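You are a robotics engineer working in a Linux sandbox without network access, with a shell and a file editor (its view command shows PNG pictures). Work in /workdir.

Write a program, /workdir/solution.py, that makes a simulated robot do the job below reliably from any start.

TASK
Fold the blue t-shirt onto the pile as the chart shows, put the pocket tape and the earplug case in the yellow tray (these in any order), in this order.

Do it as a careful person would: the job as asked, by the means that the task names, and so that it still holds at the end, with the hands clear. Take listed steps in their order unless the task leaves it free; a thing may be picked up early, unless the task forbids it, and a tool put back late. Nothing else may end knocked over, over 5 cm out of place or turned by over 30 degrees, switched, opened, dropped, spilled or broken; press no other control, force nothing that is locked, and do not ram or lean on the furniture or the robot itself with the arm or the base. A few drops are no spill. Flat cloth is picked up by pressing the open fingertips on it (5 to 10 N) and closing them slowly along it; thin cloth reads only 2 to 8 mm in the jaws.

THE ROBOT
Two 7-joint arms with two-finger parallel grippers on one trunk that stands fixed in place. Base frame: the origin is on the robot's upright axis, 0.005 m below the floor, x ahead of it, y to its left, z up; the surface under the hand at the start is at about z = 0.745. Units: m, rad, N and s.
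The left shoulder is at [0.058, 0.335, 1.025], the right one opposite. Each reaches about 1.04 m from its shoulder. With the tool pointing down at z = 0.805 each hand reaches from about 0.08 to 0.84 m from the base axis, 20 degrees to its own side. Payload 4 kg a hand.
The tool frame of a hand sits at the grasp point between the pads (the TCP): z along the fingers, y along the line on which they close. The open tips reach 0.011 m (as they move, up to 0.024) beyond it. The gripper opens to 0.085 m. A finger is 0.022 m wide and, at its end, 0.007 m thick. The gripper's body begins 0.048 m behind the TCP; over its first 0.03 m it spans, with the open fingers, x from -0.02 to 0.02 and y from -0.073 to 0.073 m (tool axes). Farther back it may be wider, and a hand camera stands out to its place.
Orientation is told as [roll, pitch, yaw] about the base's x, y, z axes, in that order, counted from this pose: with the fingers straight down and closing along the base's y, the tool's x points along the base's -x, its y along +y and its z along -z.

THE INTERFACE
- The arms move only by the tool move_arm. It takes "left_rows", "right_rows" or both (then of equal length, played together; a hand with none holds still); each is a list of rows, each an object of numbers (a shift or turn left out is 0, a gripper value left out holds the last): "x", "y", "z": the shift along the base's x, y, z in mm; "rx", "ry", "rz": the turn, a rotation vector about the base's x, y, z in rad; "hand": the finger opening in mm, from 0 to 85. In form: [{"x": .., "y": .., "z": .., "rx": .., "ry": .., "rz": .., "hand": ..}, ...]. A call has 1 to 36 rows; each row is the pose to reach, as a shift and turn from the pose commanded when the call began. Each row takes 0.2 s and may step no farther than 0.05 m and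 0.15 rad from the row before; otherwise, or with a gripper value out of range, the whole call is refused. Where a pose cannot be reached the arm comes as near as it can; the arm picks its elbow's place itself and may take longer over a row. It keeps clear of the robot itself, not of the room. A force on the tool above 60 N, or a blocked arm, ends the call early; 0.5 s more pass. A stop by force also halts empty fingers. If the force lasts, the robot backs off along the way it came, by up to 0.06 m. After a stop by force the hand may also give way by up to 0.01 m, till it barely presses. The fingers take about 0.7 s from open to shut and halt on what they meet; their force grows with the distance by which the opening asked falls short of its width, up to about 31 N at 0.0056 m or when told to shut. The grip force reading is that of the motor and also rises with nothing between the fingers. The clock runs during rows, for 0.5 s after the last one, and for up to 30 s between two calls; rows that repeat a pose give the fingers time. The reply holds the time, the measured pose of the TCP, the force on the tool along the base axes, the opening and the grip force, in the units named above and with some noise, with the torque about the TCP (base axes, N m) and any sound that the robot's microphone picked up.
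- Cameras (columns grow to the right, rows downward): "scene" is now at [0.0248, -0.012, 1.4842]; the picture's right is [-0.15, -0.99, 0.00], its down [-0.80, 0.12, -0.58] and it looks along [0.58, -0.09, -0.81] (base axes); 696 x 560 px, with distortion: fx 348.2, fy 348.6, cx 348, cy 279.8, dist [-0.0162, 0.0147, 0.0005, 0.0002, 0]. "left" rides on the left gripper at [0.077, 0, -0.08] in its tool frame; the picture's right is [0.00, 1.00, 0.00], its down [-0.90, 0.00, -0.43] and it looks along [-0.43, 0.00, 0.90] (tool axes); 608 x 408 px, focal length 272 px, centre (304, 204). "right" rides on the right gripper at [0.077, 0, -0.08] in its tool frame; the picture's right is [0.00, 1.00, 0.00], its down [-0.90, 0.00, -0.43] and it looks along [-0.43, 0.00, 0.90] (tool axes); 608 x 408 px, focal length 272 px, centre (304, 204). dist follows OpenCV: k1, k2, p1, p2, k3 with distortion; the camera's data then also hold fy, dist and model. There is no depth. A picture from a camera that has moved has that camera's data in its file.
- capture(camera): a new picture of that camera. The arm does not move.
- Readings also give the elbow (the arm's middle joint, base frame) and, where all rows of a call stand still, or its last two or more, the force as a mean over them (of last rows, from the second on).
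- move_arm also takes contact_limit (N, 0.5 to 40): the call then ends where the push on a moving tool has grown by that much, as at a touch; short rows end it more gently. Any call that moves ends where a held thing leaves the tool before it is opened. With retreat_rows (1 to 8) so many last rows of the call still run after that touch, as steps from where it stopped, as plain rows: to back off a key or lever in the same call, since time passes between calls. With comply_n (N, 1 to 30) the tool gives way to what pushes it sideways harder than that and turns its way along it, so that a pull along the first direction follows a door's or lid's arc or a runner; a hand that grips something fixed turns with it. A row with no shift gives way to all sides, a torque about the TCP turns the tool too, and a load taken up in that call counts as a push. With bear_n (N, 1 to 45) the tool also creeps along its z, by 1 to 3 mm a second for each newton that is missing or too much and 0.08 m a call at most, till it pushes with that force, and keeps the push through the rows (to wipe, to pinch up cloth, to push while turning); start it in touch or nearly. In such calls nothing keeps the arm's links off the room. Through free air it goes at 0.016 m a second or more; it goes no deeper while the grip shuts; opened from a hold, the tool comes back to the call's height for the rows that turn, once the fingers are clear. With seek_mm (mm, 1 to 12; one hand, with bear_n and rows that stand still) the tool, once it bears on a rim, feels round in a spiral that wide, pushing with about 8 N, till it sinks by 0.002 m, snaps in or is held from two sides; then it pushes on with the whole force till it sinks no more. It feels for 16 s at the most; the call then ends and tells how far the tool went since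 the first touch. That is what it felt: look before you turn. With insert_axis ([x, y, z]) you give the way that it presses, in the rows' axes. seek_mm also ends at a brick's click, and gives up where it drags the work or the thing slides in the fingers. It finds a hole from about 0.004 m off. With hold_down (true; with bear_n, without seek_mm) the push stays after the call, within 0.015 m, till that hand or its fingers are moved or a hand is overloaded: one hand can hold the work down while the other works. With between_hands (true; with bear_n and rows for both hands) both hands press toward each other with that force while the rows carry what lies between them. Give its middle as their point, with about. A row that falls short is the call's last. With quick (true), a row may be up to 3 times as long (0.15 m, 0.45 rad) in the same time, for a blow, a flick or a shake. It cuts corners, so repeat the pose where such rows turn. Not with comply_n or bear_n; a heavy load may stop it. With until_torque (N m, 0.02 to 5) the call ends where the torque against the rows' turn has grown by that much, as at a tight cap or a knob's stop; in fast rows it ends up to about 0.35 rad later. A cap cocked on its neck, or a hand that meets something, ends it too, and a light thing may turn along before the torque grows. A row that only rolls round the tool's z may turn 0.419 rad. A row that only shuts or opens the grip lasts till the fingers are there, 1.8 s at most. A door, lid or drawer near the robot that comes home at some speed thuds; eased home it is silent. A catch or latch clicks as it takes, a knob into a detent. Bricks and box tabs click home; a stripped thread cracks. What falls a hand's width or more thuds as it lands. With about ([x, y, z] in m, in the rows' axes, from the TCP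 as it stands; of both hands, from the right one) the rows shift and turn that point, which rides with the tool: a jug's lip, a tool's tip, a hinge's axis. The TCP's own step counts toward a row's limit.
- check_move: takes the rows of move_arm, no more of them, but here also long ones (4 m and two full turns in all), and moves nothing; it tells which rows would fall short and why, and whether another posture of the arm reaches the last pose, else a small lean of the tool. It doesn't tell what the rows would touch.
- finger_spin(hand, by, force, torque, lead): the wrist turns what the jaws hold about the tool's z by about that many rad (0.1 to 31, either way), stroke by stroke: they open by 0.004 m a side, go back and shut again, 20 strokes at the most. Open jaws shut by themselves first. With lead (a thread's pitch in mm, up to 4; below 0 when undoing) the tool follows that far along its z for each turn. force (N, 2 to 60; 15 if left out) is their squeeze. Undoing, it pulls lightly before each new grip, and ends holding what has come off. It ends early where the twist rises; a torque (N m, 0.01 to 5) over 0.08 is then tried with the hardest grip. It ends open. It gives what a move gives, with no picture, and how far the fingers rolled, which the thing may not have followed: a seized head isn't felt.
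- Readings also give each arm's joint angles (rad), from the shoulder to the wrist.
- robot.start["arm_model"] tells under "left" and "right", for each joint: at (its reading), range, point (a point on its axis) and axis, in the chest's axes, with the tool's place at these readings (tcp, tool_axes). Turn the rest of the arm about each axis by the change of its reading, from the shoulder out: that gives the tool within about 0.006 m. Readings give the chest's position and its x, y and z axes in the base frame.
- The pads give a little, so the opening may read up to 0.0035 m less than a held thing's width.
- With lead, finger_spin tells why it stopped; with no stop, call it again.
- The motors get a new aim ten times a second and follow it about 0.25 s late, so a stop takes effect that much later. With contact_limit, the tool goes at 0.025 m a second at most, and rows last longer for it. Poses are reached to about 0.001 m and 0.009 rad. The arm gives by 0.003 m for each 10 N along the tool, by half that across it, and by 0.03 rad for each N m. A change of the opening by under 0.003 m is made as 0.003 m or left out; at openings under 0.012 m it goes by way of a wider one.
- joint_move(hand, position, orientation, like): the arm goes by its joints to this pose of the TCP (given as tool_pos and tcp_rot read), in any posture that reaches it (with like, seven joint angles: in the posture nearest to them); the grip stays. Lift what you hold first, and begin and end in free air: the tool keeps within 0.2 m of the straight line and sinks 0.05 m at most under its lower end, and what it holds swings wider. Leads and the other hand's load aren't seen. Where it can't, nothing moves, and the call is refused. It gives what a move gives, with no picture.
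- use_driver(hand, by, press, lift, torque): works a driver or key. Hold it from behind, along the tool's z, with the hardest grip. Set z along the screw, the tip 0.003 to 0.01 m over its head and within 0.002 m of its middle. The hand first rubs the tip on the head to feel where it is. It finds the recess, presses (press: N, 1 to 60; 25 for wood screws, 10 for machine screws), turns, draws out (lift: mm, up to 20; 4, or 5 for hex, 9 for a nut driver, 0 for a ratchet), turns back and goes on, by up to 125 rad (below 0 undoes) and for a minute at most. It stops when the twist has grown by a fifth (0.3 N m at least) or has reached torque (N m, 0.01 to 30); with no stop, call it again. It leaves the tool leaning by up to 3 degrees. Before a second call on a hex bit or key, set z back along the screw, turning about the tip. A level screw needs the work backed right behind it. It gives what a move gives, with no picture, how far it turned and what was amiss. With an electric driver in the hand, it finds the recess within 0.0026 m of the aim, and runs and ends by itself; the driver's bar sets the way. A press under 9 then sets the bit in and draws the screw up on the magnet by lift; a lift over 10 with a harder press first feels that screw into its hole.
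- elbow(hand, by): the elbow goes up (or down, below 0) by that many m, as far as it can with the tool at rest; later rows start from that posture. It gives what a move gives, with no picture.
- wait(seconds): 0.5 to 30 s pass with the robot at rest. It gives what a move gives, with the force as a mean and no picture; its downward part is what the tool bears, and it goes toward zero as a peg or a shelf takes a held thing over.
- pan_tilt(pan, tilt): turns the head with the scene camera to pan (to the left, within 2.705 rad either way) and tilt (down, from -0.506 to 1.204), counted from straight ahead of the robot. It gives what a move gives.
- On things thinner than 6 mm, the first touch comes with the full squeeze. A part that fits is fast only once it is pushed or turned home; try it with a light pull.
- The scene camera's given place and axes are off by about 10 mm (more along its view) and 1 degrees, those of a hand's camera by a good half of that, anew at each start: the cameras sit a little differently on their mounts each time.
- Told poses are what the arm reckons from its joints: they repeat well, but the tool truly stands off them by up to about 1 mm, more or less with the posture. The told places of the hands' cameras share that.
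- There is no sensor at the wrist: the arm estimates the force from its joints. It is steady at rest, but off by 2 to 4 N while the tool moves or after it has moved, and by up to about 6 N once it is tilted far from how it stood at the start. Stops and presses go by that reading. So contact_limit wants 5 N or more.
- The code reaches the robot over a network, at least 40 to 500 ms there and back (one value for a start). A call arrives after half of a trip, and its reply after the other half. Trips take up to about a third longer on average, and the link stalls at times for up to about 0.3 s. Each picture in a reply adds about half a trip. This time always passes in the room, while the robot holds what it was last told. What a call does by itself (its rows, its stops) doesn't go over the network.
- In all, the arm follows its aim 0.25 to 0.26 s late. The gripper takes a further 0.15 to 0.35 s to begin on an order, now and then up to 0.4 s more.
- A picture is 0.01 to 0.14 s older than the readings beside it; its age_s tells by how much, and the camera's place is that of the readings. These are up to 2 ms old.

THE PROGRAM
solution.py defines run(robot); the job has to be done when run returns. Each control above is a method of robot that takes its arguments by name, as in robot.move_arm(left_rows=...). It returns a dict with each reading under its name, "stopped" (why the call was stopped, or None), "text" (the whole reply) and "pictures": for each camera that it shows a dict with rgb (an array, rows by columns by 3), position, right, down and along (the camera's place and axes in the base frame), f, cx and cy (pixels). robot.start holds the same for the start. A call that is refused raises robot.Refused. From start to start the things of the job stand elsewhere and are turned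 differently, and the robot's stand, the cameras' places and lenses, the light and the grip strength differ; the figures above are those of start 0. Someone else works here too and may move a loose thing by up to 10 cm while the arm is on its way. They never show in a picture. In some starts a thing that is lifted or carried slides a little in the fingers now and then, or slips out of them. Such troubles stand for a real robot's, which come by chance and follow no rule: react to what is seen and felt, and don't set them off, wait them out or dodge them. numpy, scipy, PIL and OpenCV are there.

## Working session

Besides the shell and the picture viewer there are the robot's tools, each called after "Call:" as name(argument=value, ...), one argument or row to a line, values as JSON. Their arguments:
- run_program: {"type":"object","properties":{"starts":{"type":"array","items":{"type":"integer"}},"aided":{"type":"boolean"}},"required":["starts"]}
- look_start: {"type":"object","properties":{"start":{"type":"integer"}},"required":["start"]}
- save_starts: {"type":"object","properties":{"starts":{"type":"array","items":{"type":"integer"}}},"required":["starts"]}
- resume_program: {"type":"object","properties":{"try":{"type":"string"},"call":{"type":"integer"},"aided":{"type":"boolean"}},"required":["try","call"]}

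Start 0 reads:
time: 0.0
left_tool_pos: [0.5181, 0.2497, 1.0049]
left_tcp_rot: [0.0, 0.0, 0.002]
left_force: [0.0, 0.0, 0.0]
left_wrist_torque: [0.0, 0.0, 0.0]
left_width: 0.0852
left_grip_force: 0.0
left_joint angles: [-0.478, 0.677, -1.183, 1.454, 0.627, 1.426, 2.428]
left_elbow: [0.286, 0.4579, 1.356]
right_tool_pos: [0.5241, -0.1426, 1.0178]
right_tcp_rot: [0.0, 0.0, 0.0]
right_force: [0.0, 0.0, 0.0]
right_wrist_torque: [0.0, 0.0, 0.0]
right_width: 0.0852
right_grip_force: 0.1
right_joint angles: [-0.009, 0.572, -0.693, 1.3, 0.36, 1.393, 2.475]
right_elbow: [0.2852, -0.3389, 1.381]
chest position: [0.0001, -0.0001, 1.025]
chest axes: [[1.0, 0.0001, 0.0], [-0.0001, 1.0, 0.0], [0.0, 0.0, 1.0]]
head pan, tilt: [-0.147, 0.946]
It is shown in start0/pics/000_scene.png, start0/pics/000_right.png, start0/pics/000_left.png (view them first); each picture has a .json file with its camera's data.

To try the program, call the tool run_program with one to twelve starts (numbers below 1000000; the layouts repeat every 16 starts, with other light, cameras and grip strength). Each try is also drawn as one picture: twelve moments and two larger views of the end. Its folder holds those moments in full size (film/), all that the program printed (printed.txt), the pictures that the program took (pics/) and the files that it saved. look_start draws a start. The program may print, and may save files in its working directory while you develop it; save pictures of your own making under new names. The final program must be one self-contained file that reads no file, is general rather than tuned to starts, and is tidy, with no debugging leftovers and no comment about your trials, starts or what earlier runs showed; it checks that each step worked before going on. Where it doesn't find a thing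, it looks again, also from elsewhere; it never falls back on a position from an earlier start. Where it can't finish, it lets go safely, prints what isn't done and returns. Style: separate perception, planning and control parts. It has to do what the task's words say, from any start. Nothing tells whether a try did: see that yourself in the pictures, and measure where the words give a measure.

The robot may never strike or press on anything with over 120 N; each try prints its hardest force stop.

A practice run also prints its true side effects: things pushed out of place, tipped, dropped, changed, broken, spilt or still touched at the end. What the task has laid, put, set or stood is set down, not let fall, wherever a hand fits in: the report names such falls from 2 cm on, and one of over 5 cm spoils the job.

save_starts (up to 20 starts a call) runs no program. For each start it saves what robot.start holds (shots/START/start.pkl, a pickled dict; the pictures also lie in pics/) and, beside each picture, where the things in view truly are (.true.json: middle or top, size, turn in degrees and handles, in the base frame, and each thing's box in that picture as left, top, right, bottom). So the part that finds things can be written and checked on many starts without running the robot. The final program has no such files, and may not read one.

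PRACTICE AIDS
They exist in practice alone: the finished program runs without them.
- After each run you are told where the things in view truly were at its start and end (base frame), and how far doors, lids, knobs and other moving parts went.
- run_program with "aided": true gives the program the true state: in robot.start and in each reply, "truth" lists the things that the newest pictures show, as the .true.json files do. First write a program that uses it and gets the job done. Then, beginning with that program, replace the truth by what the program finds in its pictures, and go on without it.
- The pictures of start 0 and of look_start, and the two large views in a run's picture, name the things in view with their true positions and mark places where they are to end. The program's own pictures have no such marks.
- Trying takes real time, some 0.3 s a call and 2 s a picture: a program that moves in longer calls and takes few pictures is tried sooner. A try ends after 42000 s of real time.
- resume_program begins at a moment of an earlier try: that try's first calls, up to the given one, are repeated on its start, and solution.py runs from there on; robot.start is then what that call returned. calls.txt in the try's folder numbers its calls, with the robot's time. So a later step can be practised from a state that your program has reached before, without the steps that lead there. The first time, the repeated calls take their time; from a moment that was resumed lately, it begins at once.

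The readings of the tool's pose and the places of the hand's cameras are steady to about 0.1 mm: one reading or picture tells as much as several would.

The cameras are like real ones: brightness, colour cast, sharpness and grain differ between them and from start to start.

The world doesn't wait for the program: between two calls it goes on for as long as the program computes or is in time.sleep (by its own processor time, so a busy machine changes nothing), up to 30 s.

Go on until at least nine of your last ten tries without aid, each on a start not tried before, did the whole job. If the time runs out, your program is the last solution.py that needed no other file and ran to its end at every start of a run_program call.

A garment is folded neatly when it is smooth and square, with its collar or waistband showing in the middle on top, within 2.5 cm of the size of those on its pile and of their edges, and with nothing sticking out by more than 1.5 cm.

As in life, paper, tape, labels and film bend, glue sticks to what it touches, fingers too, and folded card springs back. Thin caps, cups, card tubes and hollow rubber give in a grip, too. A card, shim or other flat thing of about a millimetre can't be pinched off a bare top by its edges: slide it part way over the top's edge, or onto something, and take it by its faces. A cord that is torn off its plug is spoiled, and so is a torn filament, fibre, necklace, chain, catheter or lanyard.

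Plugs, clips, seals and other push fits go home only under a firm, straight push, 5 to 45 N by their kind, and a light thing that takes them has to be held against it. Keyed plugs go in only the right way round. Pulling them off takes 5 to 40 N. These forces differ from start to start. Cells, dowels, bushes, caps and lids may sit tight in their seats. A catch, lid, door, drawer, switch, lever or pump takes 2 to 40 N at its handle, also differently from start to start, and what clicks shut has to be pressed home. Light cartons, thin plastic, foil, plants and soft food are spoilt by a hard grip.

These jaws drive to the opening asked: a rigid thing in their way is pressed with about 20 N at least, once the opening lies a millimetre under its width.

```bash
cd /workdir; ls -laR . | head -50; cat start0/pics/*.json; nproc; free -g; python3 -c "import cv2, numpy, scipy; print(cv2.__version__, numpy.__version__, scipy.__version__)"; pip list 2>/dev/null | head -60
```

```text
.:
total 16
drwxr-xr-x  4 agent agent 4096 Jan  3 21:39 .
drwxr-xr-x 22 root  root  4096 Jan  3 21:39 ..
drwxr-xr-x  2 agent agent 4096 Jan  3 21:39 pics
drwxr-xr-x  3 agent agent 4096 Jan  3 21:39 start0

./pics:
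total 8
drwxr-xr-x 2 agent agent 4096 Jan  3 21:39 .
drwxr-xr-x 4 agent agent 4096 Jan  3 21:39 ..

./start0:
total 12
drwxr-xr-x 3 agent agent 4096 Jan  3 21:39 .
drwxr-xr-x 4 agent agent 4096 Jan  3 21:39 ..
drwxr-xr-x 2 agent agent 4096 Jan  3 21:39 pics

./start0/pics:
total 1108
drwxr-xr-x 2 agent agent   4096 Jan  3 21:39 .
drwxr-xr-x 3 agent agent   4096 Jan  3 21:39 ..
-rw-r--r-- 1 agent agent    196 Jan  1  1970 000_left.json
-rw-r--r-- 1 agent agent 255918 Jan  1  1970 000_left.png
-rw-r--r-- 1 agent agent    198 Jan  1  1970 000_right.json
-rw-r--r-- 1 agent agent 329039 Jan  1  1970 000_right.png
-rw-r--r-- 1 agent agent    276 Jan  1  1970 000_scene.json
-rw-r--r-- 1 agent agent 523543 Jan  1  1970 000_scene.png
{"position": [0.4399, 0.2494, 1.0844], "right": [-0.0015, 1.0, -0.0001], "down": [0.9021, 0.0013, 0.4316], "along": [0.4316, 0.0006, -0.9021], "f": 271.9, "cx": 304.0, "cy": 204.0, "age_s": 0.114}{"position": [0.4477, -0.1425, 1.0975], "right": [-0.0011, 1.0, -0.0007], "down": [0.9021, 0.0012, 0.4316], "along": [0.4316, -0.0001, -0.9021], "f": 271.9, "cx": 304.0, "cy": 204.0, "age_s": 0.127}{"position": [0.0248, -0.012, 1.4842], "right": [-0.1464, -0.9892, 0.0], "down": [-0.8028, 0.1188, -0.5843], "along": [0.578, -0.0855, -0.8115], "f": 348.2, "cx": 348.0, "cy": 279.8, "fy": 348.6, "dist": [-0.0162, 0.0147, 0.0005, 0.0002, 0], "model": "radial", "age_s": 0.122}2
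               total        used        free      shared  buff/cache   available
Mem:               3           0           3           0           0           3
Swap:              0           0           0
4.12.0 2.3.5 1.16.1
```

View /workdir/start0/pics/000_scene.png

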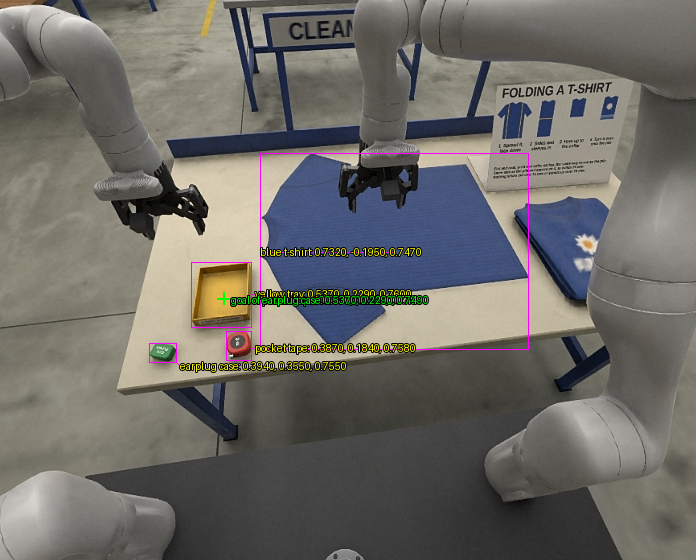

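View /workdir/start0/pics/000_right.png

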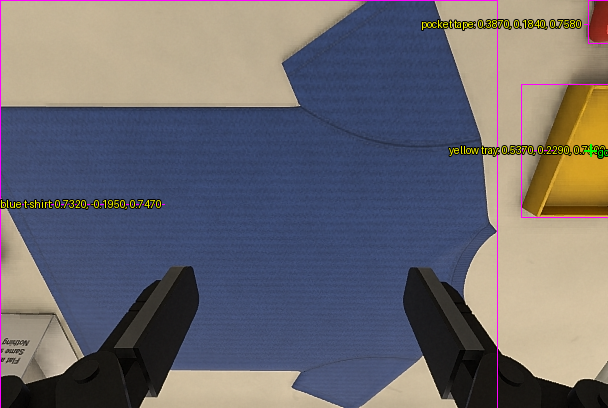

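View /workdir/start0/pics/000_left.png

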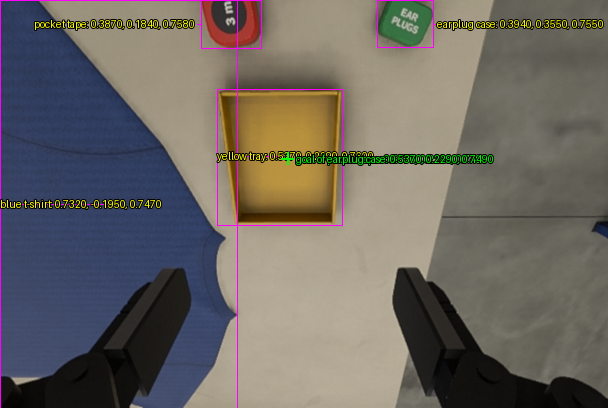

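Call:
save_starts(
  starts=[0,1,2,3,4,5,6,7,8,9,10,11,12,13,14,15],
)

```text
shots/0: start.pkl, pics/000_scene.true.json, pics/000_right.true.json, pics/000_left.true.json
shots/1: start.pkl, pics/000_scene.true.json, pics/000_right.true.json, pics/000_left.true.json
shots/2: start.pkl, pics/000_scene.true.json, pics/000_right.true.json, pics/000_left.true.json
shots/3: start.pkl, pics/000_scene.true.json, pics/000_right.true.json, pics/000_left.true.json
shots/4: start.pkl, pics/000_scene.true.json, pics/000_right.true.json, pics/000_left.true.json
shots/5: start.pkl, pics/000_scene.true.json, pics/000_right.true.json, pics/000_left.true.json
shots/6: start.pkl, pics/000_scene.true.json, pics/000_right.true.json, pics/000_left.true.json
shots/7: start.pkl, pics/000_scene.true.json, pics/000_right.true.json, pics/000_left.true.json
shots/8: start.pkl, pics/000_scene.true.json, pics/000_right.true.json, pics/000_left.true.json
shots/9: start.pkl, pics/000_scene.true.json, pics/000_right.true.json, pics/000_left.true.json
shots/10: start.pkl, pics/000_scene.true.json, pics/000_right.true.json, pics/000_left.true.json
shots/11: start.pkl, pics/000_scene.true.json, pics/000_right.true.json, pics/000_left.true.json
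shots/12: start.pkl, pics/000_scene.true.json, pics/000_right.true.json, pics/000_left.true.json
shots/13: start.pkl, pics/000_scene.true.json, pics/000_right.true.json, pics/000_left.true.json
shots/14: start.pkl, pics/000_scene.true.json, pics/000_right.true.json, pics/000_left.true.json
shots/15: start.pkl, pics/000_scene.true.json, pics/000_right.true.json, pics/000_left.true.json
```

```bash
cd /workdir; python3 -c "
from PIL import Image
im=Image.open('start0/pics/000_scene.png').crop((470,60,670,320)).resize((1000,1300),Image.LANCZOS); im.save('/tmp/a.png')"
```

```text
(no output)
```

View /tmp/a.png

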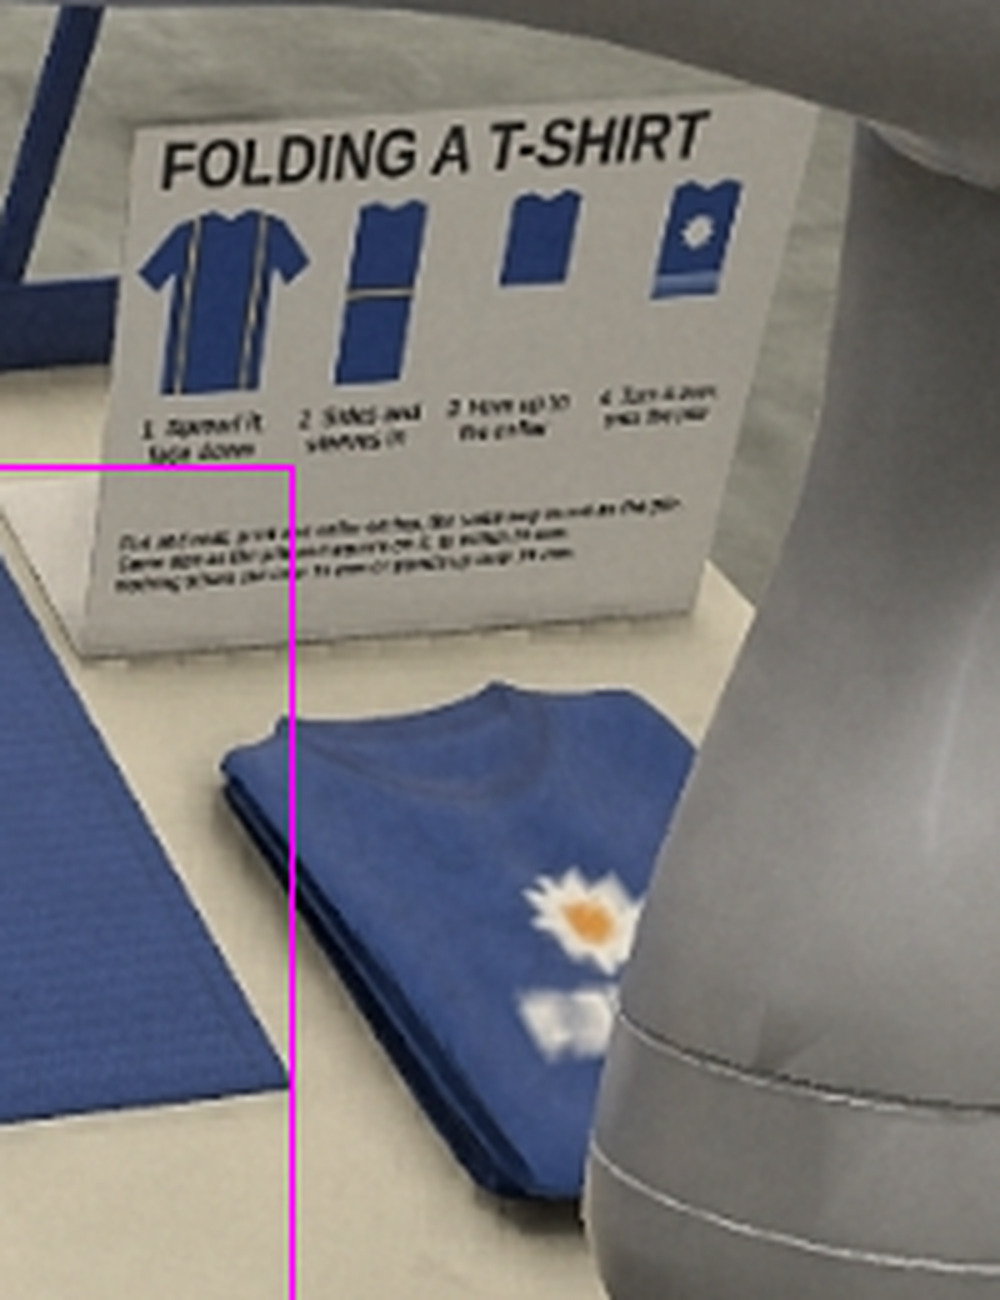

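```bash
cd /workdir; ls shots/0 shots/0/pics; cat shots/0/pics/000_scene.true.json; echo; python3 -c "
import pickle, numpy as np
d=pickle.load(open('shots/0/start.pkl','rb'))
for k,v in d.items():
    if k=='pictures':
        for c,p in v.items(): print(c,{a:(b if a!='rgb' else b.shape) for a,b in p.items()})
    else: print(k,':',v)
from PIL import Image
for g in range(4):
    W=Image.new('RGB',(696*2,560*2))
    for i in range(4):
        d=pickle.load(open(f'shots/{g*4+i}/start.pkl','rb'))
        W.paste(Image.fromarray(d['pictures']['scene']['rgb']),(696*(i%2),560*(i//2)))
    W.save(f'/tmp/g{g}.png')
"
```

```text
shots/0:
pics
start.pkl

shots/0/pics:
000_left.json
000_left.png
000_left.true.json
000_right.json
000_right.png
000_right.true.json
000_scene.json
000_scene.png
000_scene.true.json
{"time_s": 0.0, "things": [{"name": "blue t-shirt", "centre": [0.732, -0.195, 0.747], "corners": [[1.104, -0.022, 0.747], [0.36, -0.023, 0.747], [0.484, -0.563, 0.747], [0.981, -0.563, 0.747]], "top_z": 0.752, "own_corners": [[0.981, -0.563, 0.747], [0.484, -0.563, 0.747], [0.37, -0.013, 0.747], [1.094, -0.013, 0.746]], "lies_open": 1.0, "neck": [0.732, 0.118, 0.747], "box": [260, 153, 528, 349]}, {"name": "pocket tape", "centre": [0.387, 0.184, 0.758], "size": [0.055, 0.05, 0.026], "yaw": -173.0, "tilt": 0, "foot_top_z": [0.745, 0.771], "box": [226, 331, 251, 360]}, {"name": "yellow tray", "top": [0.537, 0.229, 0.749], "size": [0.118, 0.148], "yaw": -90.0}, {"name": "earplug case", "centre": [0.394, 0.355, 0.755], "size": [0.046, 0.034, 0.02], "yaw": 70.0, "tilt": 0, "foot_top_z": [0.745, 0.765], "box": [149, 343, 176, 362]}, {"name": "yellow tray", "centre": [0.537, 0.229, 0.76], "size": [0.13, 0.16, 0.03], "yaw": -90.0, "tilt": 0, "foot_top_z": [0.745, 0.775], "box": [191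, 262, 251, 327]}]}
stopped : None
text : time: 0.0
left_tool_pos: [0.5181, 0.2497, 1.0049]
left_tcp_rot: [0.0, 0.0, 0.002]
left_force: [0.0, 0.0, 0.0]
left_wrist_torque: [0.0, 0.0, 0.0]
left_width: 0.0852
left_grip_force: 0.0
left_joint angles: [-0.478, 0.677, -1.183, 1.454, 0.627, 1.426, 2.428]
left_elbow: [0.286, 0.4579, 1.356]
right_tool_pos: [0.5241, -0.1426, 1.0178]
right_tcp_rot: [0.0, 0.0, 0.0]
right_force: [0.0, 0.0, 0.0]
right_wrist_torque: [0.0, 0.0, 0.0]
right_width: 0.0852
right_grip_force: 0.1
right_joint angles: [-0.009, 0.572, -0.693, 1.3, 0.36, 1.393, 2.475]
right_elbow: [0.2852, -0.3389, 1.381]
chest position: [0.0001, -0.0001, 1.025]
chest axes: [[1.0, 0.0001, 0.0], [-0.0001, 1.0, 0.0], [0.0, 0.0, 1.0]]
head pan, tilt: [-0.147, 0.946]
time : 0.0
left_tool_pos : [0.5181, 0.2497, 1.0049]
left_tcp_rot : [0.0, 0.0, 0.002]
left_force : [0.0, 0.0, 0.0]
left_wrist_torque : [0.0, 0.0, 0.0]
left_width : 0.0852
left_grip_force : 0.0
left_joint angles : [-0.478, 0.677, -1.183, 1.454, 0.627, 1.426, 2.428]
left_elbow : [0.286, 0.4579, 1.356]
right_tool_pos : [0.5241, -0.1426, 1.0178]
right_tcp_rot : [0.0, 0.0, 0.0]
right_force : [0.0, 0.0, 0.0]
right_wrist_torque : [0.0, 0.0, 0.0]
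right_width : 0.0852
right_grip_force : 0.1
right_joint angles : [-0.009, 0.572, -0.693, 1.3, 0.36, 1.393, 2.475]
right_elbow : [0.2852, -0.3389, 1.381]
chest position : [0.0001, -0.0001, 1.025]
chest axes : [[1.0, 0.0001, 0.0], [-0.0001, 1.0, 0.0], [0.0, 0.0, 1.0]]
head pan, tilt : [-0.147, 0.946]
scene {'position': array([ 0.0248, -0.012 ,  1.4842]), 'right': array([-0.1464, -0.9892,  0.    ]), 'down': array([-0.8028,  0.1188, -0.5843]), 'along': array([ 0.578 , -0.0855, -0.8115]), 'f': 348.2, 'cx': 348.0, 'cy': 279.8, 'fy': 348.6, 'dist': array([-0.0162,  0.0147,  0.0005,  0.0002,  0.    ]), 'model': 'radial', 'age_s': 0.122, 'rgb': (560, 696, 3)}
right {'position': array([ 0.4477, -0.1425,  1.0975]), 'right': array([-1.1e-03,  1.0e+00, -7.0e-04]), 'down': array([0.9021, 0.0012, 0.4316]), 'along': array([ 4.316e-01, -1.000e-04, -9.021e-01]), 'f': 271.9, 'cx': 304.0, 'cy': 204.0, 'age_s': 0.127, 'rgb': (408, 608, 3)}
left {'position': array([0.4399, 0.2494, 1.0844]), 'right': array([-1.5e-03,  1.0e+00, -1.0e-04]), 'down': array([0.9021, 0.0013, 0.4316]), 'along': array([ 4.316e-01,  6.000e-04, -9.021e-01]), 'f': 271.9, 'cx': 304.0, 'cy': 204.0, 'age_s': 0.114, 'rgb': (408, 608, 3)}
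arm_model : {'left': {'at': [-0.47874, 0.67771, -1.18264, 1.45403, 0.6271, 1.42524, 2.42758], 'range': [[-3.05433, 3.05433], [-2.19911, 2.19911], [-3.05433, 3.05433], [0.03491, 2.53073], [-3.05433, 3.05433], [-2.04204, 2.04204], [-3.05433, 3.05433]], 'point': [[0.06, 0.33, -0.1284], [0.0575, 0.3348, 0.0], [0.1717, 0.4012, 0.1639], [0.2858, 0.4577, 0.3315], [0.4388, 0.3185, 0.305], [0.5179, 0.2498, 0.2896], [0.5179, 0.2497, 0.1222]], 'axis': [[0.0, 0.0, -1.0], [-0.4607, 0.8876, 0.0], [0.5565, 0.2889, 0.779], [0.4656, 0.6681, -0.5804], [0.7483, -0.6473, -0.1449], [0.6543, 0.7563, 0.0002], [0.0002, 0.0001, -1.0]], 'slides': [False, False, False, False, False, False, False], 'tcp': [0.5179, 0.2497, -0.0199], 'tool_axes': [[-1.0, -0.0009, -0.0002], [-0.0009, 1.0, 0.0001], [0.0002, 0.0001, -1.0]]}, 'right': {'at': [-0.0089, 0.57299, -0.6929, 1.29975, 0.36041, 1.39347, 2.47505], 'range': [[-3.05433, 3.05433], [-2.19911, 2.19911], [-3.05433, 3.05433], [0.03491, 2.53073], [-3.05433, 3.05433], [-2.04204, 2.04204], [-3.05433, 3.05433]], 'point': [[0.06, -0.33, -0.1284], [0.06, -0.3354, 0.0], [0.1739, -0.3428, 0.1768], [0.2846, -0.3388, 0.3558], [0.4424, -0.2071, 0.3211], [0.5243, -0.1424, 0.3024], [0.5242, -0.1425, 0.1349]], 'axis': [[0.0, 0.0, 1.0], [0.0089, 1.0, 0.0], [-0.5421, 0.0048, -0.8403], [-0.5299, 0.7741, 0.3463], [-0.7735, -0.6086, 0.1768], [-0.6185, 0.7858, -0.0008], [-0.0002, 0.0009, 1.0]], 'slides': [False, False, False, False, False, False, False], 'tcp': [0.5242, -0.1426, -0.0071], 'tool_axes': [[-1.0, -0.0002, -0.0002], [-0.0002, 1.0, -0.0009], [0.0002, -0.0009, -1.0]]}}
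```

View /tmp/g0.png

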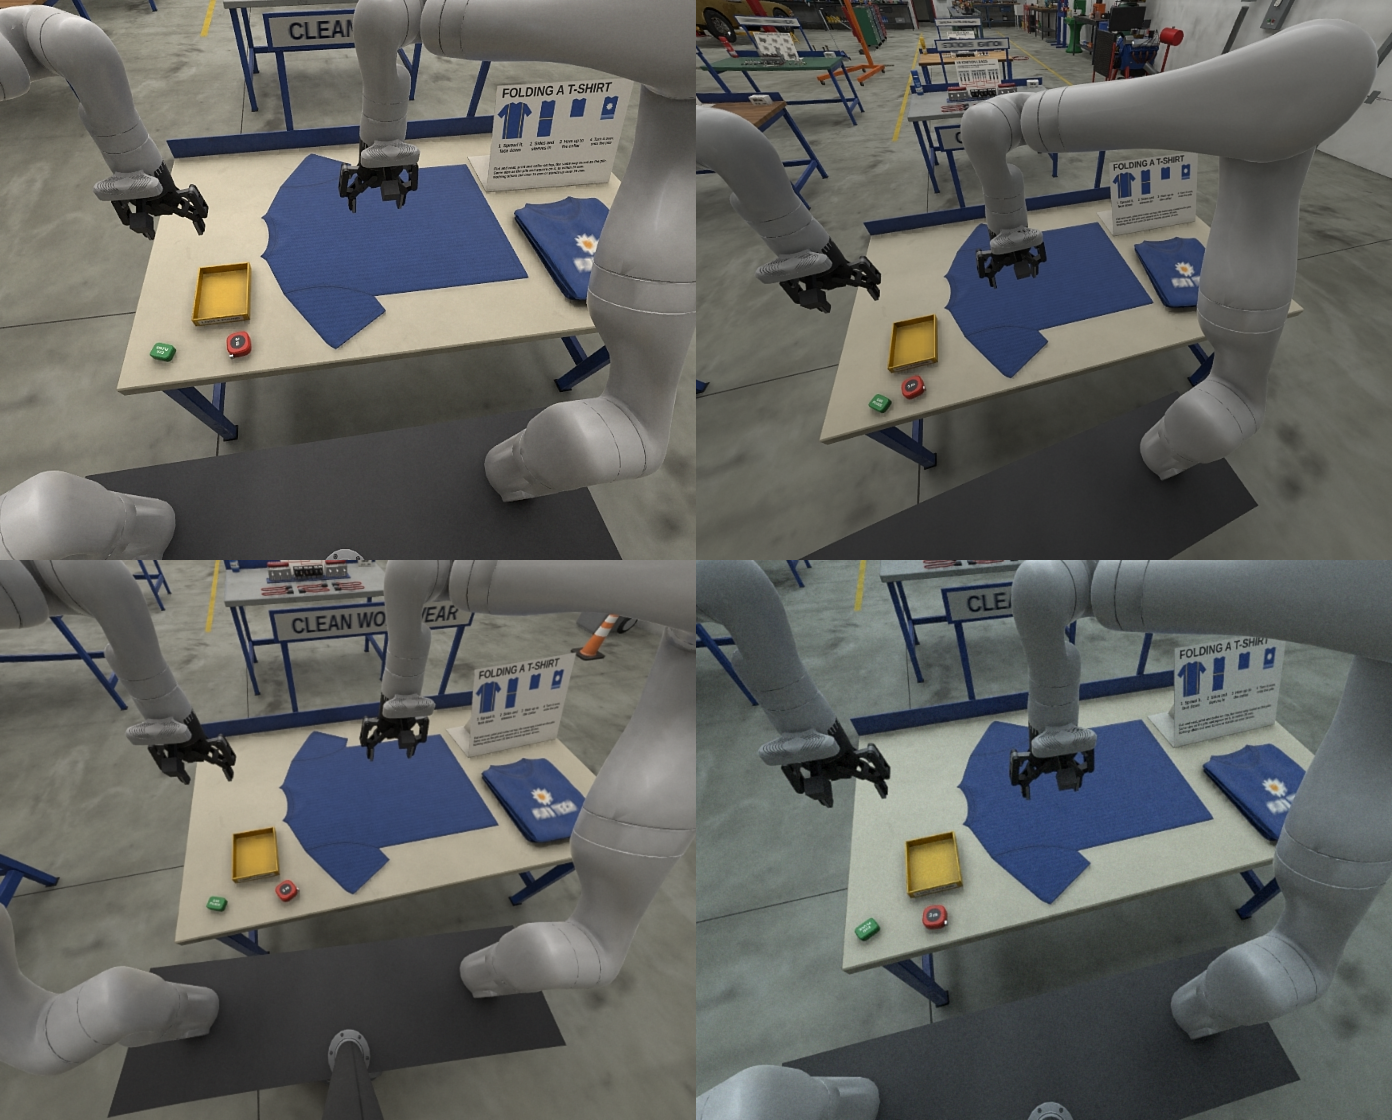

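View /tmp/g1.png

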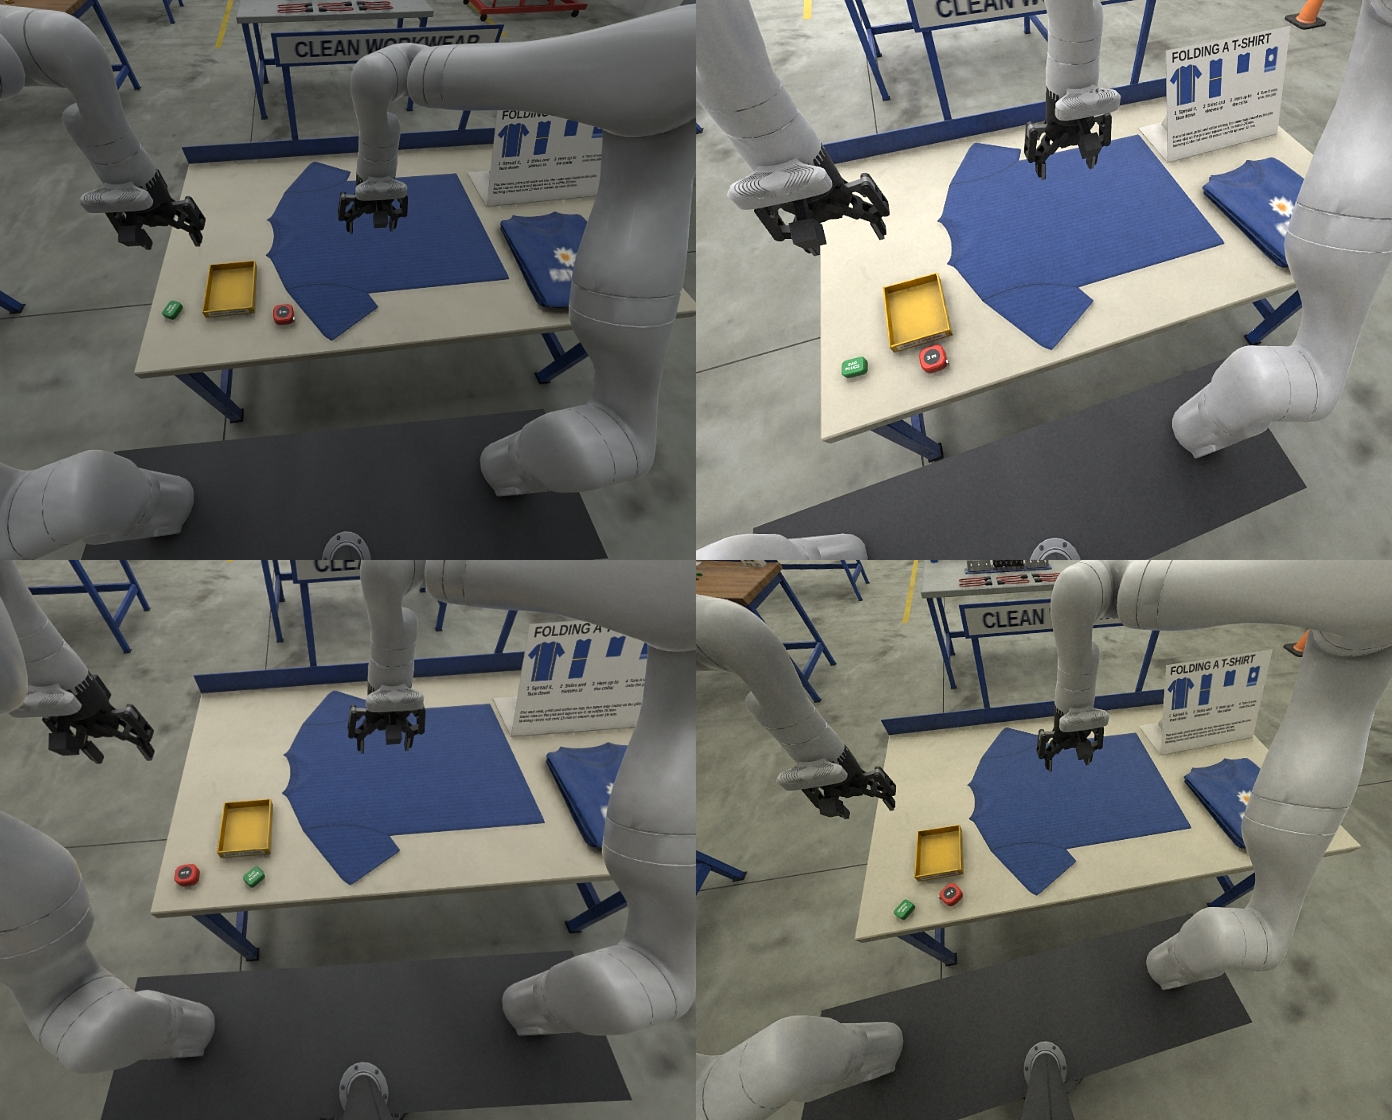

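View /tmp/g2.png

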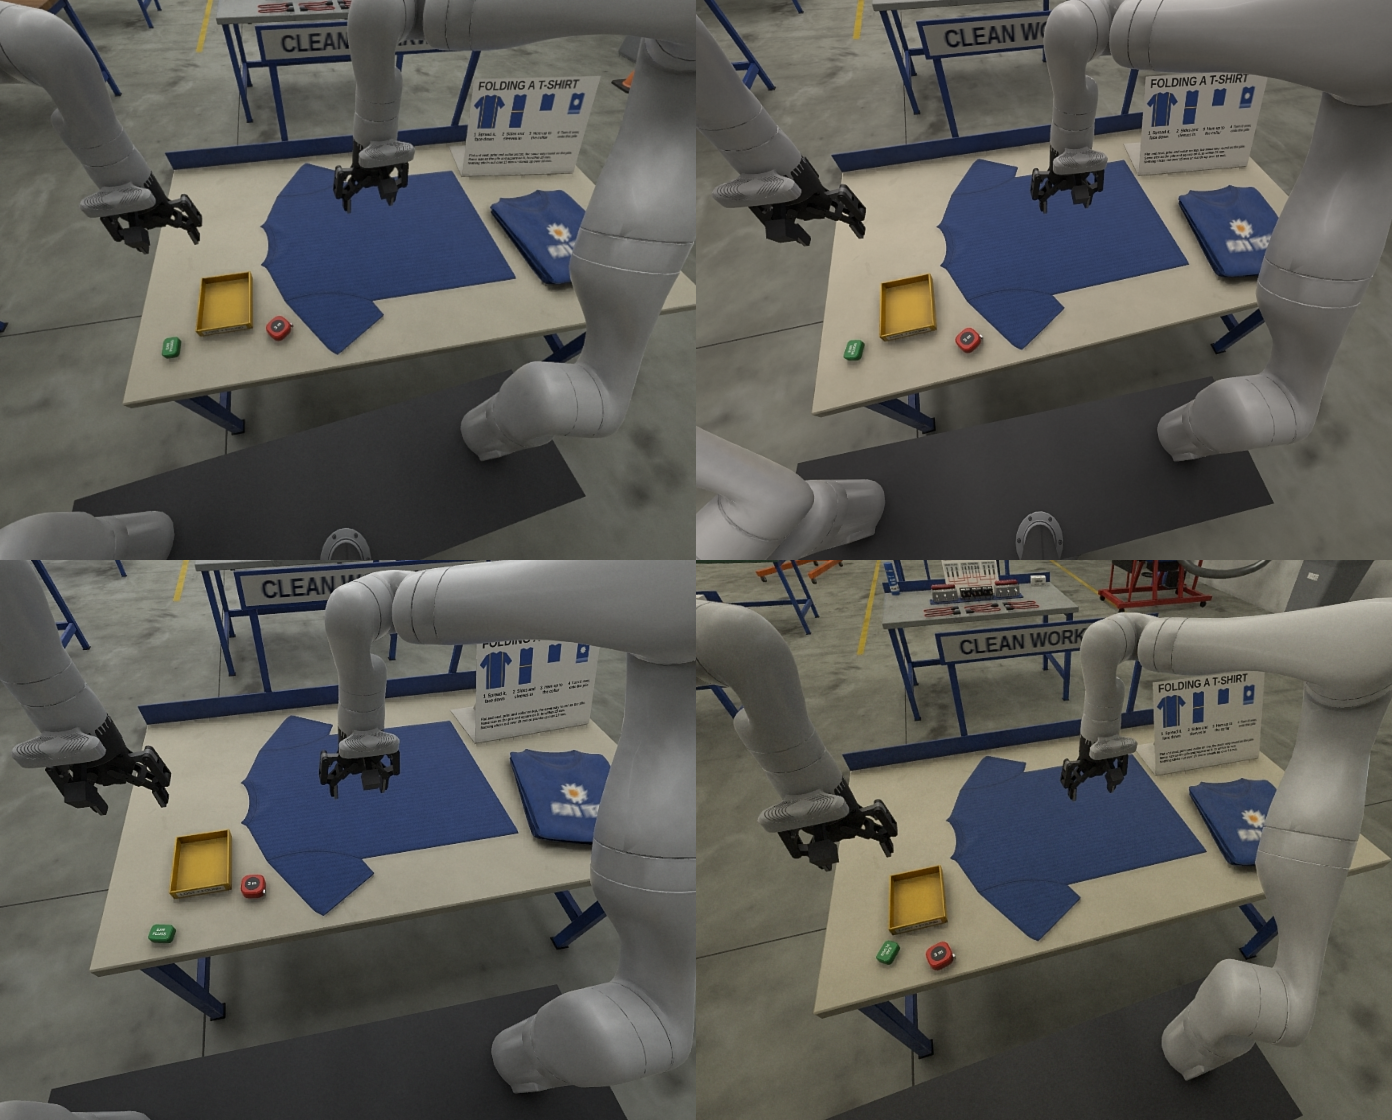

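View /tmp/g3.png

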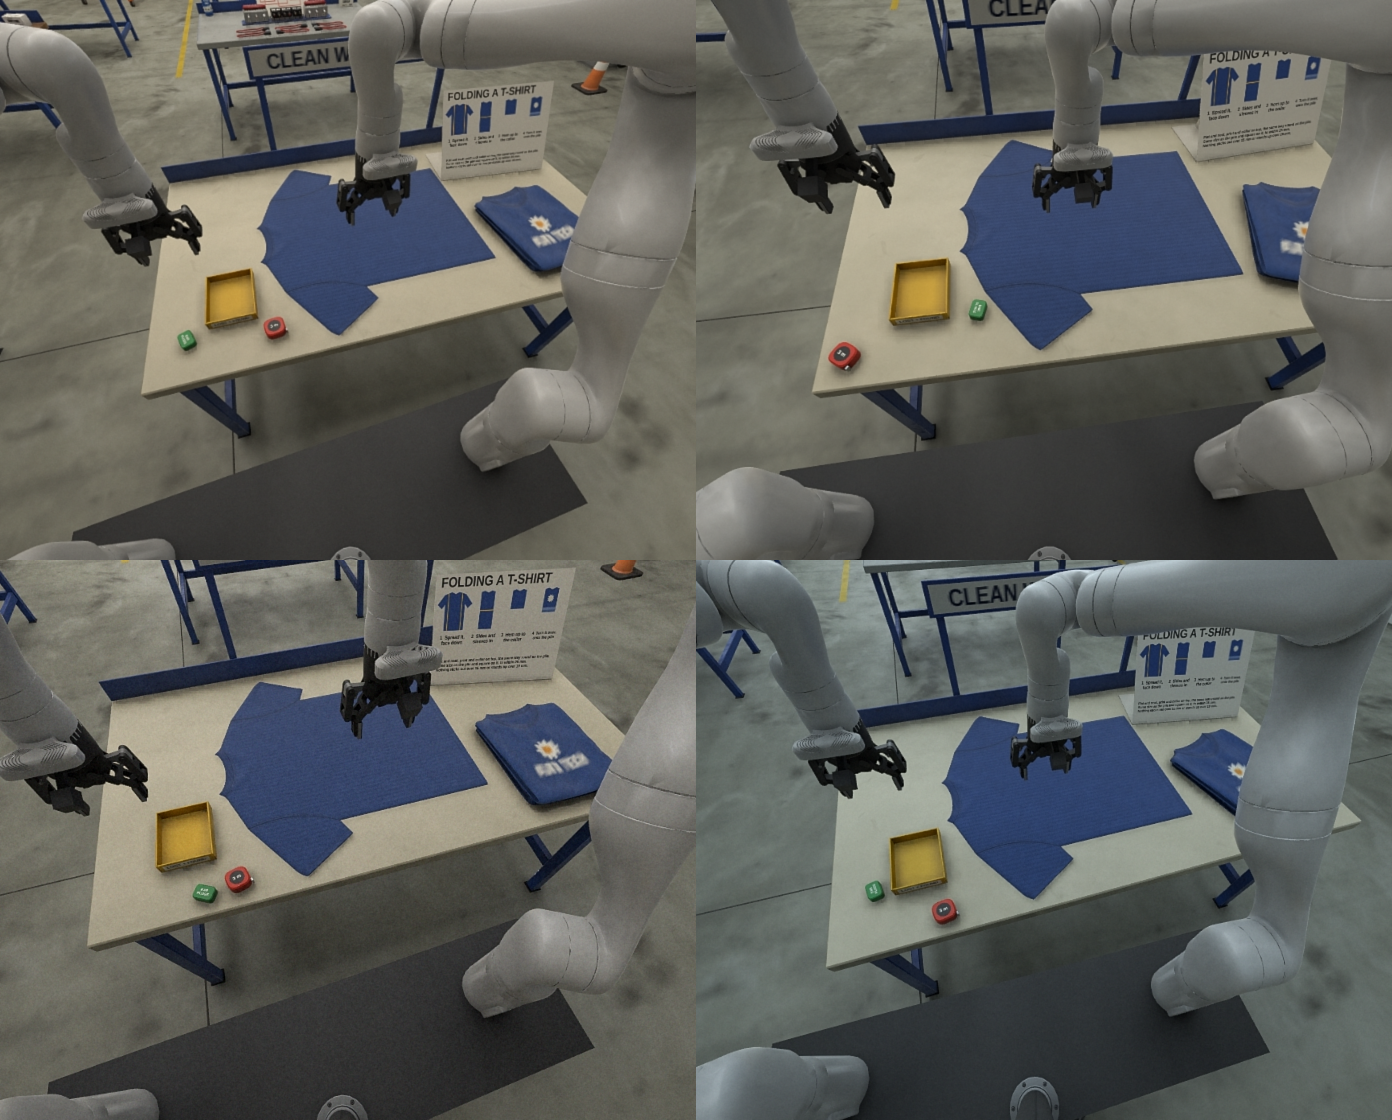

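```bash
cd /workdir; python3 -c "
import json,pickle
for s in range(16):
    seen={}
    for c in ['scene','left','right']:
        for t in json.load(open(f'shots/{s}/pics/000_{c}.true.json'))['things']:
            seen[t['name']+('T' if 'top' in t else '')]=t
    d=pickle.load(open(f'shots/{s}/start.pkl','rb'))
    t=seen.pop('blue t-shirt')
    print(s,[c[:2] for c in t['own_corners']],t['neck'],t['top_z'], 'f',d['pictures']['scene']['f'],d['pictures']['left']['f'],d['pictures']['right']['f'],d['chest position'])
    seen.pop('yellow trayT')
    print('    ',[(k[:6],v['centre'],v['yaw']) for k,v in seen.items()], {tuple(v['size']) for v in seen.values()} if s%5==0 else '')
"
```

```text
0 [[0.981, -0.563], [0.484, -0.563], [0.37, -0.013], [1.094, -0.013]] [0.732, 0.118, 0.747] 0.752 f 348.2 271.9 271.9 [0.0001, -0.0001, 1.025]
     [('pocket', [0.387, 0.184, 0.758], -173.0), ('earplu', [0.394, 0.355, 0.755], 70.0), ('yellow', [0.537, 0.229, 0.76], -90.0)] {(0.046, 0.034, 0.02), (0.13, 0.16, 0.03), (0.055, 0.05, 0.026)}
1 [[0.937, -0.636], [0.442, -0.59], [0.379, -0.033], [1.1, -0.099]] [0.751, 0.065, 0.733] 0.737 f 273.2 271.9 271.9 [0.0001, 0.0, 1.0247]
     [('pocket', [0.423, 0.203, 0.744], -82.0), ('earplu', [0.41, 0.288, 0.741], -131.0), ('yellow', [0.567, 0.193, 0.746], -95.0)] 
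2 [[0.978, -0.513], [0.483, -0.565], [0.313, -0.03], [1.033, 0.045]] [0.659, 0.138, 0.737] 0.741 f 266.2 271.9 271.9 [-0.0001, 0.0, 1.0248]
     [('pocket', [0.325, 0.132, 0.748], -55.0), ('earplu', [0.308, 0.324, 0.745], -105.0), ('yellow', [0.454, 0.229, 0.75], -84.0)] 
3 [[0.998, -0.617], [0.5, -0.63], [0.373, -0.084], [1.096, -0.065]] [0.731, 0.057, 0.741] 0.746 f 337.1 271.9 271.9 [0.0001, -0.0, 1.0249]
     [('pocket', [0.382, 0.166, 0.753], -97.0), ('earplu', [0.39, 0.321, 0.75], 120.0), ('yellow', [0.533, 0.163, 0.755], -88.0)] 
4 [[1.018, -0.513], [0.521, -0.527], [0.392, 0.019], [1.116, 0.04]] [0.75, 0.16, 0.734] 0.739 f 325.5 271.9 271.9 [-0.0, 0.0, 1.0247]
     [('pocket', [0.455, 0.119, 0.745], -89.0), ('earplu', [0.497, 0.417, 0.742], -22.0), ('yellow', [0.552, 0.266, 0.747], -88.0)] 
5 [[0.932, -0.647], [0.435, -0.649], [0.32, -0.1], [1.044, -0.097]] [0.682, 0.032, 0.74] 0.744 f 360.0 271.9 271.9 [-0.0002, 0.0001, 1.0248]
     [('pocket', [0.359, 0.125, 0.751], -89.0), ('earplu', [0.395, 0.287, 0.748], -93.0), ('yellow', [0.486, 0.143, 0.753], -90.0)] {(0.046, 0.034, 0.02), (0.13, 0.16, 0.03), (0.055, 0.05, 0.026)}
6 [[0.989, -0.514], [0.492, -0.526], [0.366, 0.021], [1.09, 0.038]] [0.725, 0.16, 0.733] 0.738 f 339.3 271.9 271.9 [-0.0001, -0.0, 1.0249]
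     [('pocket', [0.396, 0.403, 0.745], 95.0), ('earplu', [0.382, 0.235, 0.742], -47.0), ('yellow', [0.527, 0.267, 0.747], -89.0)] 
7 [[0.912, -0.63], [0.415, -0.604], [0.331, -0.049], [1.054, -0.087]] [0.699, 0.063, 0.74] 0.745 f 278.7 271.9 271.9 [-0.0, 0.0001, 1.0249]
     [('pocket', [0.365, 0.161, 0.752], 124.0), ('earplu', [0.355, 0.285, 0.749], 135.0), ('yellow', [0.51, 0.185, 0.754], -93.0)] 
8 [[0.882, -0.663], [0.387, -0.618], [0.324, -0.06], [1.045, -0.126]] [0.696, 0.037, 0.746] 0.75 f 309.8 271.9 271.9 [0.0001, 0.0, 1.0248]
     [('pocket', [0.405, 0.045, 0.757], -56.0), ('earplu', [0.422, 0.3, 0.754], -6.0), ('yellow', [0.512, 0.166, 0.759], -95.0)] 
9 [[0.971, -0.517], [0.474, -0.547], [0.328, -0.005], [1.051, 0.039]] [0.682, 0.147, 0.75] 0.755 f 313.4 271.9 271.9 [-0.0001, -0.0, 1.0248]
     [('pocket', [0.357, 0.099, 0.762], -52.0), ('earplu', [0.383, 0.372, 0.759], -9.0), ('yellow', [0.48, 0.247, 0.764], -87.0)] 
10 [[1.022, -0.554], [0.524, -0.559], [0.406, -0.011], [1.13, -0.003]] [0.766, 0.124, 0.749] 0.753 f 358.5 271.9 271.9 [-0.0, 0.0001, 1.025]
     [('pocket', [0.483, 0.115, 0.76], -98.0), ('earplu', [0.405, 0.309, 0.757], -103.0), ('yellow', [0.57, 0.234, 0.762], -89.0)] {(0.046, 0.034, 0.02), (0.13, 0.16, 0.03), (0.055, 0.05, 0.026)}
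11 [[0.956, -0.686], [0.459, -0.662], [0.373, -0.107], [1.097, -0.143]] [0.742, 0.006, 0.748] 0.753 f 347.5 271.9 271.9 [0.0001, 0.0, 1.0248]
     [('pocket', [0.385, 0.092, 0.759], -77.0), ('earplu', [0.43, 0.203, 0.756], 146.0), ('yellow', [0.552, 0.127, 0.761], -93.0)] 
12 [[0.992, -0.673], [0.495, -0.649], [0.41, -0.094], [1.133, -0.13]] [0.778, 0.019, 0.747] 0.752 f 312.6 271.9 271.9 [0.0001, -0.0001, 1.0248]
     [('pocket', [0.456, 0.038, 0.758], -86.0), ('earplu', [0.491, 0.26, 0.755], -162.0), ('yellow', [0.589, 0.14, 0.76], -93.0)] 
13 [[0.962, -0.567], [0.465, -0.566], [0.352, -0.016], [1.076, -0.017]] [0.714, 0.114, 0.735] 0.74 f 363.6 271.9 271.9 [0.0, -0.0001, 1.0248]
     [('pocket', [0.372, 0.381, 0.747], -125.0), ('earplu', [0.449, 0.094, 0.744], 162.0), ('yellow', [0.519, 0.226, 0.749], -90.0)] 
14 [[1.011, -0.614], [0.513, -0.596], [0.421, -0.042], [1.144, -0.069]] [0.787, 0.075, 0.741] 0.746 f 353.3 271.9 271.9 [0.0002, -0.0001, 1.0248]
     [('pocket', [0.438, 0.088, 0.753], -77.0), ('earplu', [0.429, 0.166, 0.75], -120.0), ('yellow', [0.596, 0.194, 0.755], -92.0)] 
15 [[0.982, -0.596], [0.485, -0.615], [0.351, -0.07], [1.074, -0.042]] [0.707, 0.075, 0.735] 0.739 f 323.6 271.9 271.9 [0.0, 0.0, 1.0246]
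     [('pocket', [0.35, 0.121, 0.746], -78.0), ('earplu', [0.445, 0.286, 0.743], 16.0), ('yellow', [0.508, 0.179, 0.748], -88.0)] {(0.046, 0.034, 0.02), (0.13, 0.16, 0.03), (0.055, 0.05, 0.026)}
```

```bash
mkdir -p /workdir/dev && cd /workdir/dev && cat > base.py <<'EOF'
import time
import numpy as np
import cv2
from scipy.spatial.transform import Rotation as Rot, Slerp

DOWN = np.diag([-1.0, 1.0, -1.0])

def tool_rot(yaw=0.0, lean=0.0, lean_dir=0.0):
    """fingers down, turned by yaw, then leaning so the tips point toward lean_dir"""
    ax = np.array([np.sin(lean_dir), -np.cos(lean_dir), 0.0])
    return Rot.from_rotvec(ax * lean).as_matrix() @ Rot.from_euler('z', yaw).as_matrix() @ DOWN

class Arms:
    def __init__(self, robot):
        self.robot = robot
        self.last = robot.start
        self.t0 = time.time()
    def pos(self, h): return np.array(self.last[h + '_tool_pos'], float)
    def rot(self, h): return Rot.from_euler('xyz', self.last[h + '_tcp_rot']).as_matrix() @ DOWN
    def log(self, tag=''):
        r = self.last
        print(f"[{time.time()-self.t0:.0f}s sim {r['time']:.1f}] {tag} stop={r['stopped']}",
              *[f"{h[0].upper()} {r[h+'_tool_pos']} rot {r[h+'_tcp_rot']} F {r[h+'_force']} w {r[h+'_width']} g {r[h+'_grip_force']}" for h in ('left','right')], sep='\n    ')
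    def path(self, step=0.04, turn=0.13, opts=None, **ways):
        """ways: hand -> list of (pos, rot, opening mm); equal length"""
        n = len(next(iter(ways.values())))
        cur = {h: (self.pos(h), self.rot(h)) for h in ways}
        poses = {h: [] for h in ways}
        for k in range(n):
            m = 1
            tgt = {}
            for h in ways:
                p, R, g = ways[h][k]
                p = cur[h][0] if p is None else np.asarray(p, float)
                R = cur[h][1] if R is None else R
                rv = Rot.from_matrix(R @ cur[h][1].T).as_rotvec()
                tgt[h] = (p, R, g, rv)
                m = max(m, int(np.ceil(np.linalg.norm(p - cur[h][0]) / step)), int(np.ceil(np.linalg.norm(rv) / turn)))
            for h in ways:
                p, R, g, rv = tgt[h]
                for i in range(1, m + 1):
                    poses[h].append((cur[h][0] + (p - cur[h][0]) * i / m, Rot.from_rotvec(rv * i / m).as_matrix() @ cur[h][1], g))
                cur[h] = (p, R)
        return self.play(poses, **(opts or {}))
    def play(self, poses, **opts):
        n = len(next(iter(poses.values())))
        for a in range(0, n, 36):
            args = {}
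            for h in poses:
                p0, R0 = (self.pos(h), self.rot(h))
                rows = []
                for p, R, g in poses[h][a:a + 36]:
                    d = (p - p0) * 1000
                    rv = Rot.from_matrix(R @ R0.T).as_rotvec()
                    row = dict(x=float(d[0]), y=float(d[1]), z=float(d[2]), rx=float(rv[0]), ry=float(rv[1]), rz=float(rv[2]))
                    if g is not None: row['hand'] = float(g)
                    rows.append(row)
                args[h + '_rows'] = rows
            self.last = self.robot.move_arm(**args, **opts)
            if self.last['stopped']: break
        return self.last
    def raw(self, **kw):
        self.last = self.robot.move_arm(**kw)
        return self.last
EOF
cat > e1.py <<'EOF'
import pickle
def run(robot):
    A = Arms(robot)
    print([m for m in dir(robot) if not m.startswith('_')])
    r = A.path(right=[([0.66,-0.70,0.93], tool_rot(-0.15, 0.95, -0.15), None)], left=[([0.35,0.45,1.05], None, None)])
    A.log('chart'); print(r['text']); print(list(r['pictures']))
    r = robot.capture(camera='right'); print(r['text'], list(r))
    A.path(right=[([0.55,-0.78,1.08], tool_rot(0, -0.25, 0), None)]); A.log('pile')
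    robot.capture(camera='right')
    robot.capture(camera='scene')
    A.path(right=[([0.58,-0.78,0.85], tool_rot(0), 0)]); A.log('pile')
    r=A.path(right=[([0.58,-0.78,0.76], tool_rot(0), 0)], step=0.005, opts=dict(contact_limit=6)); A.log('pile touch'); print(r['text'])
    A.path(right=[([0.58,-0.78,0.86], tool_rot(0), 0), ([0.40,-0.45,0.86], tool_rot(0), 0), ([0.40,-0.45,0.79], tool_rot(0), 0)]); A.log('table')
    r=A.path(right=[([0.40,-0.45,0.74], tool_rot(0), 0)], step=0.005, opts=dict(contact_limit=6)); A.log('table touch')
    A.path(right=[([0.40,-0.45,0.80], tool_rot(0), 40), ([0.51,-0.52,0.80], tool_rot(0), 40), ([0.51,-0.52,0.775], tool_rot(0), 40)]); A.log('over hem')
    robot.capture(camera='right')
    r=A.raw(right_rows=[{}]*5, bear_n=7); A.log('bear'); print(r['text'])
    r=A.raw(right_rows=[dict(hand=h) for h in (35,30,25,20,15,10,5,0,0)], bear_n=7); A.log('pinch'); print(r['text'])
    robot.capture(camera='right')
    A.path(right=[([0.54,-0.52,0.86], tool_rot(0), None)], step=0.02); A.log('lift')
    robot.capture(camera='right')
    r=robot.capture(camera='scene'); print(r.get('truth'))
EOF
cat base.py e1.py > ../solution.py
```

```text
(no output)
```

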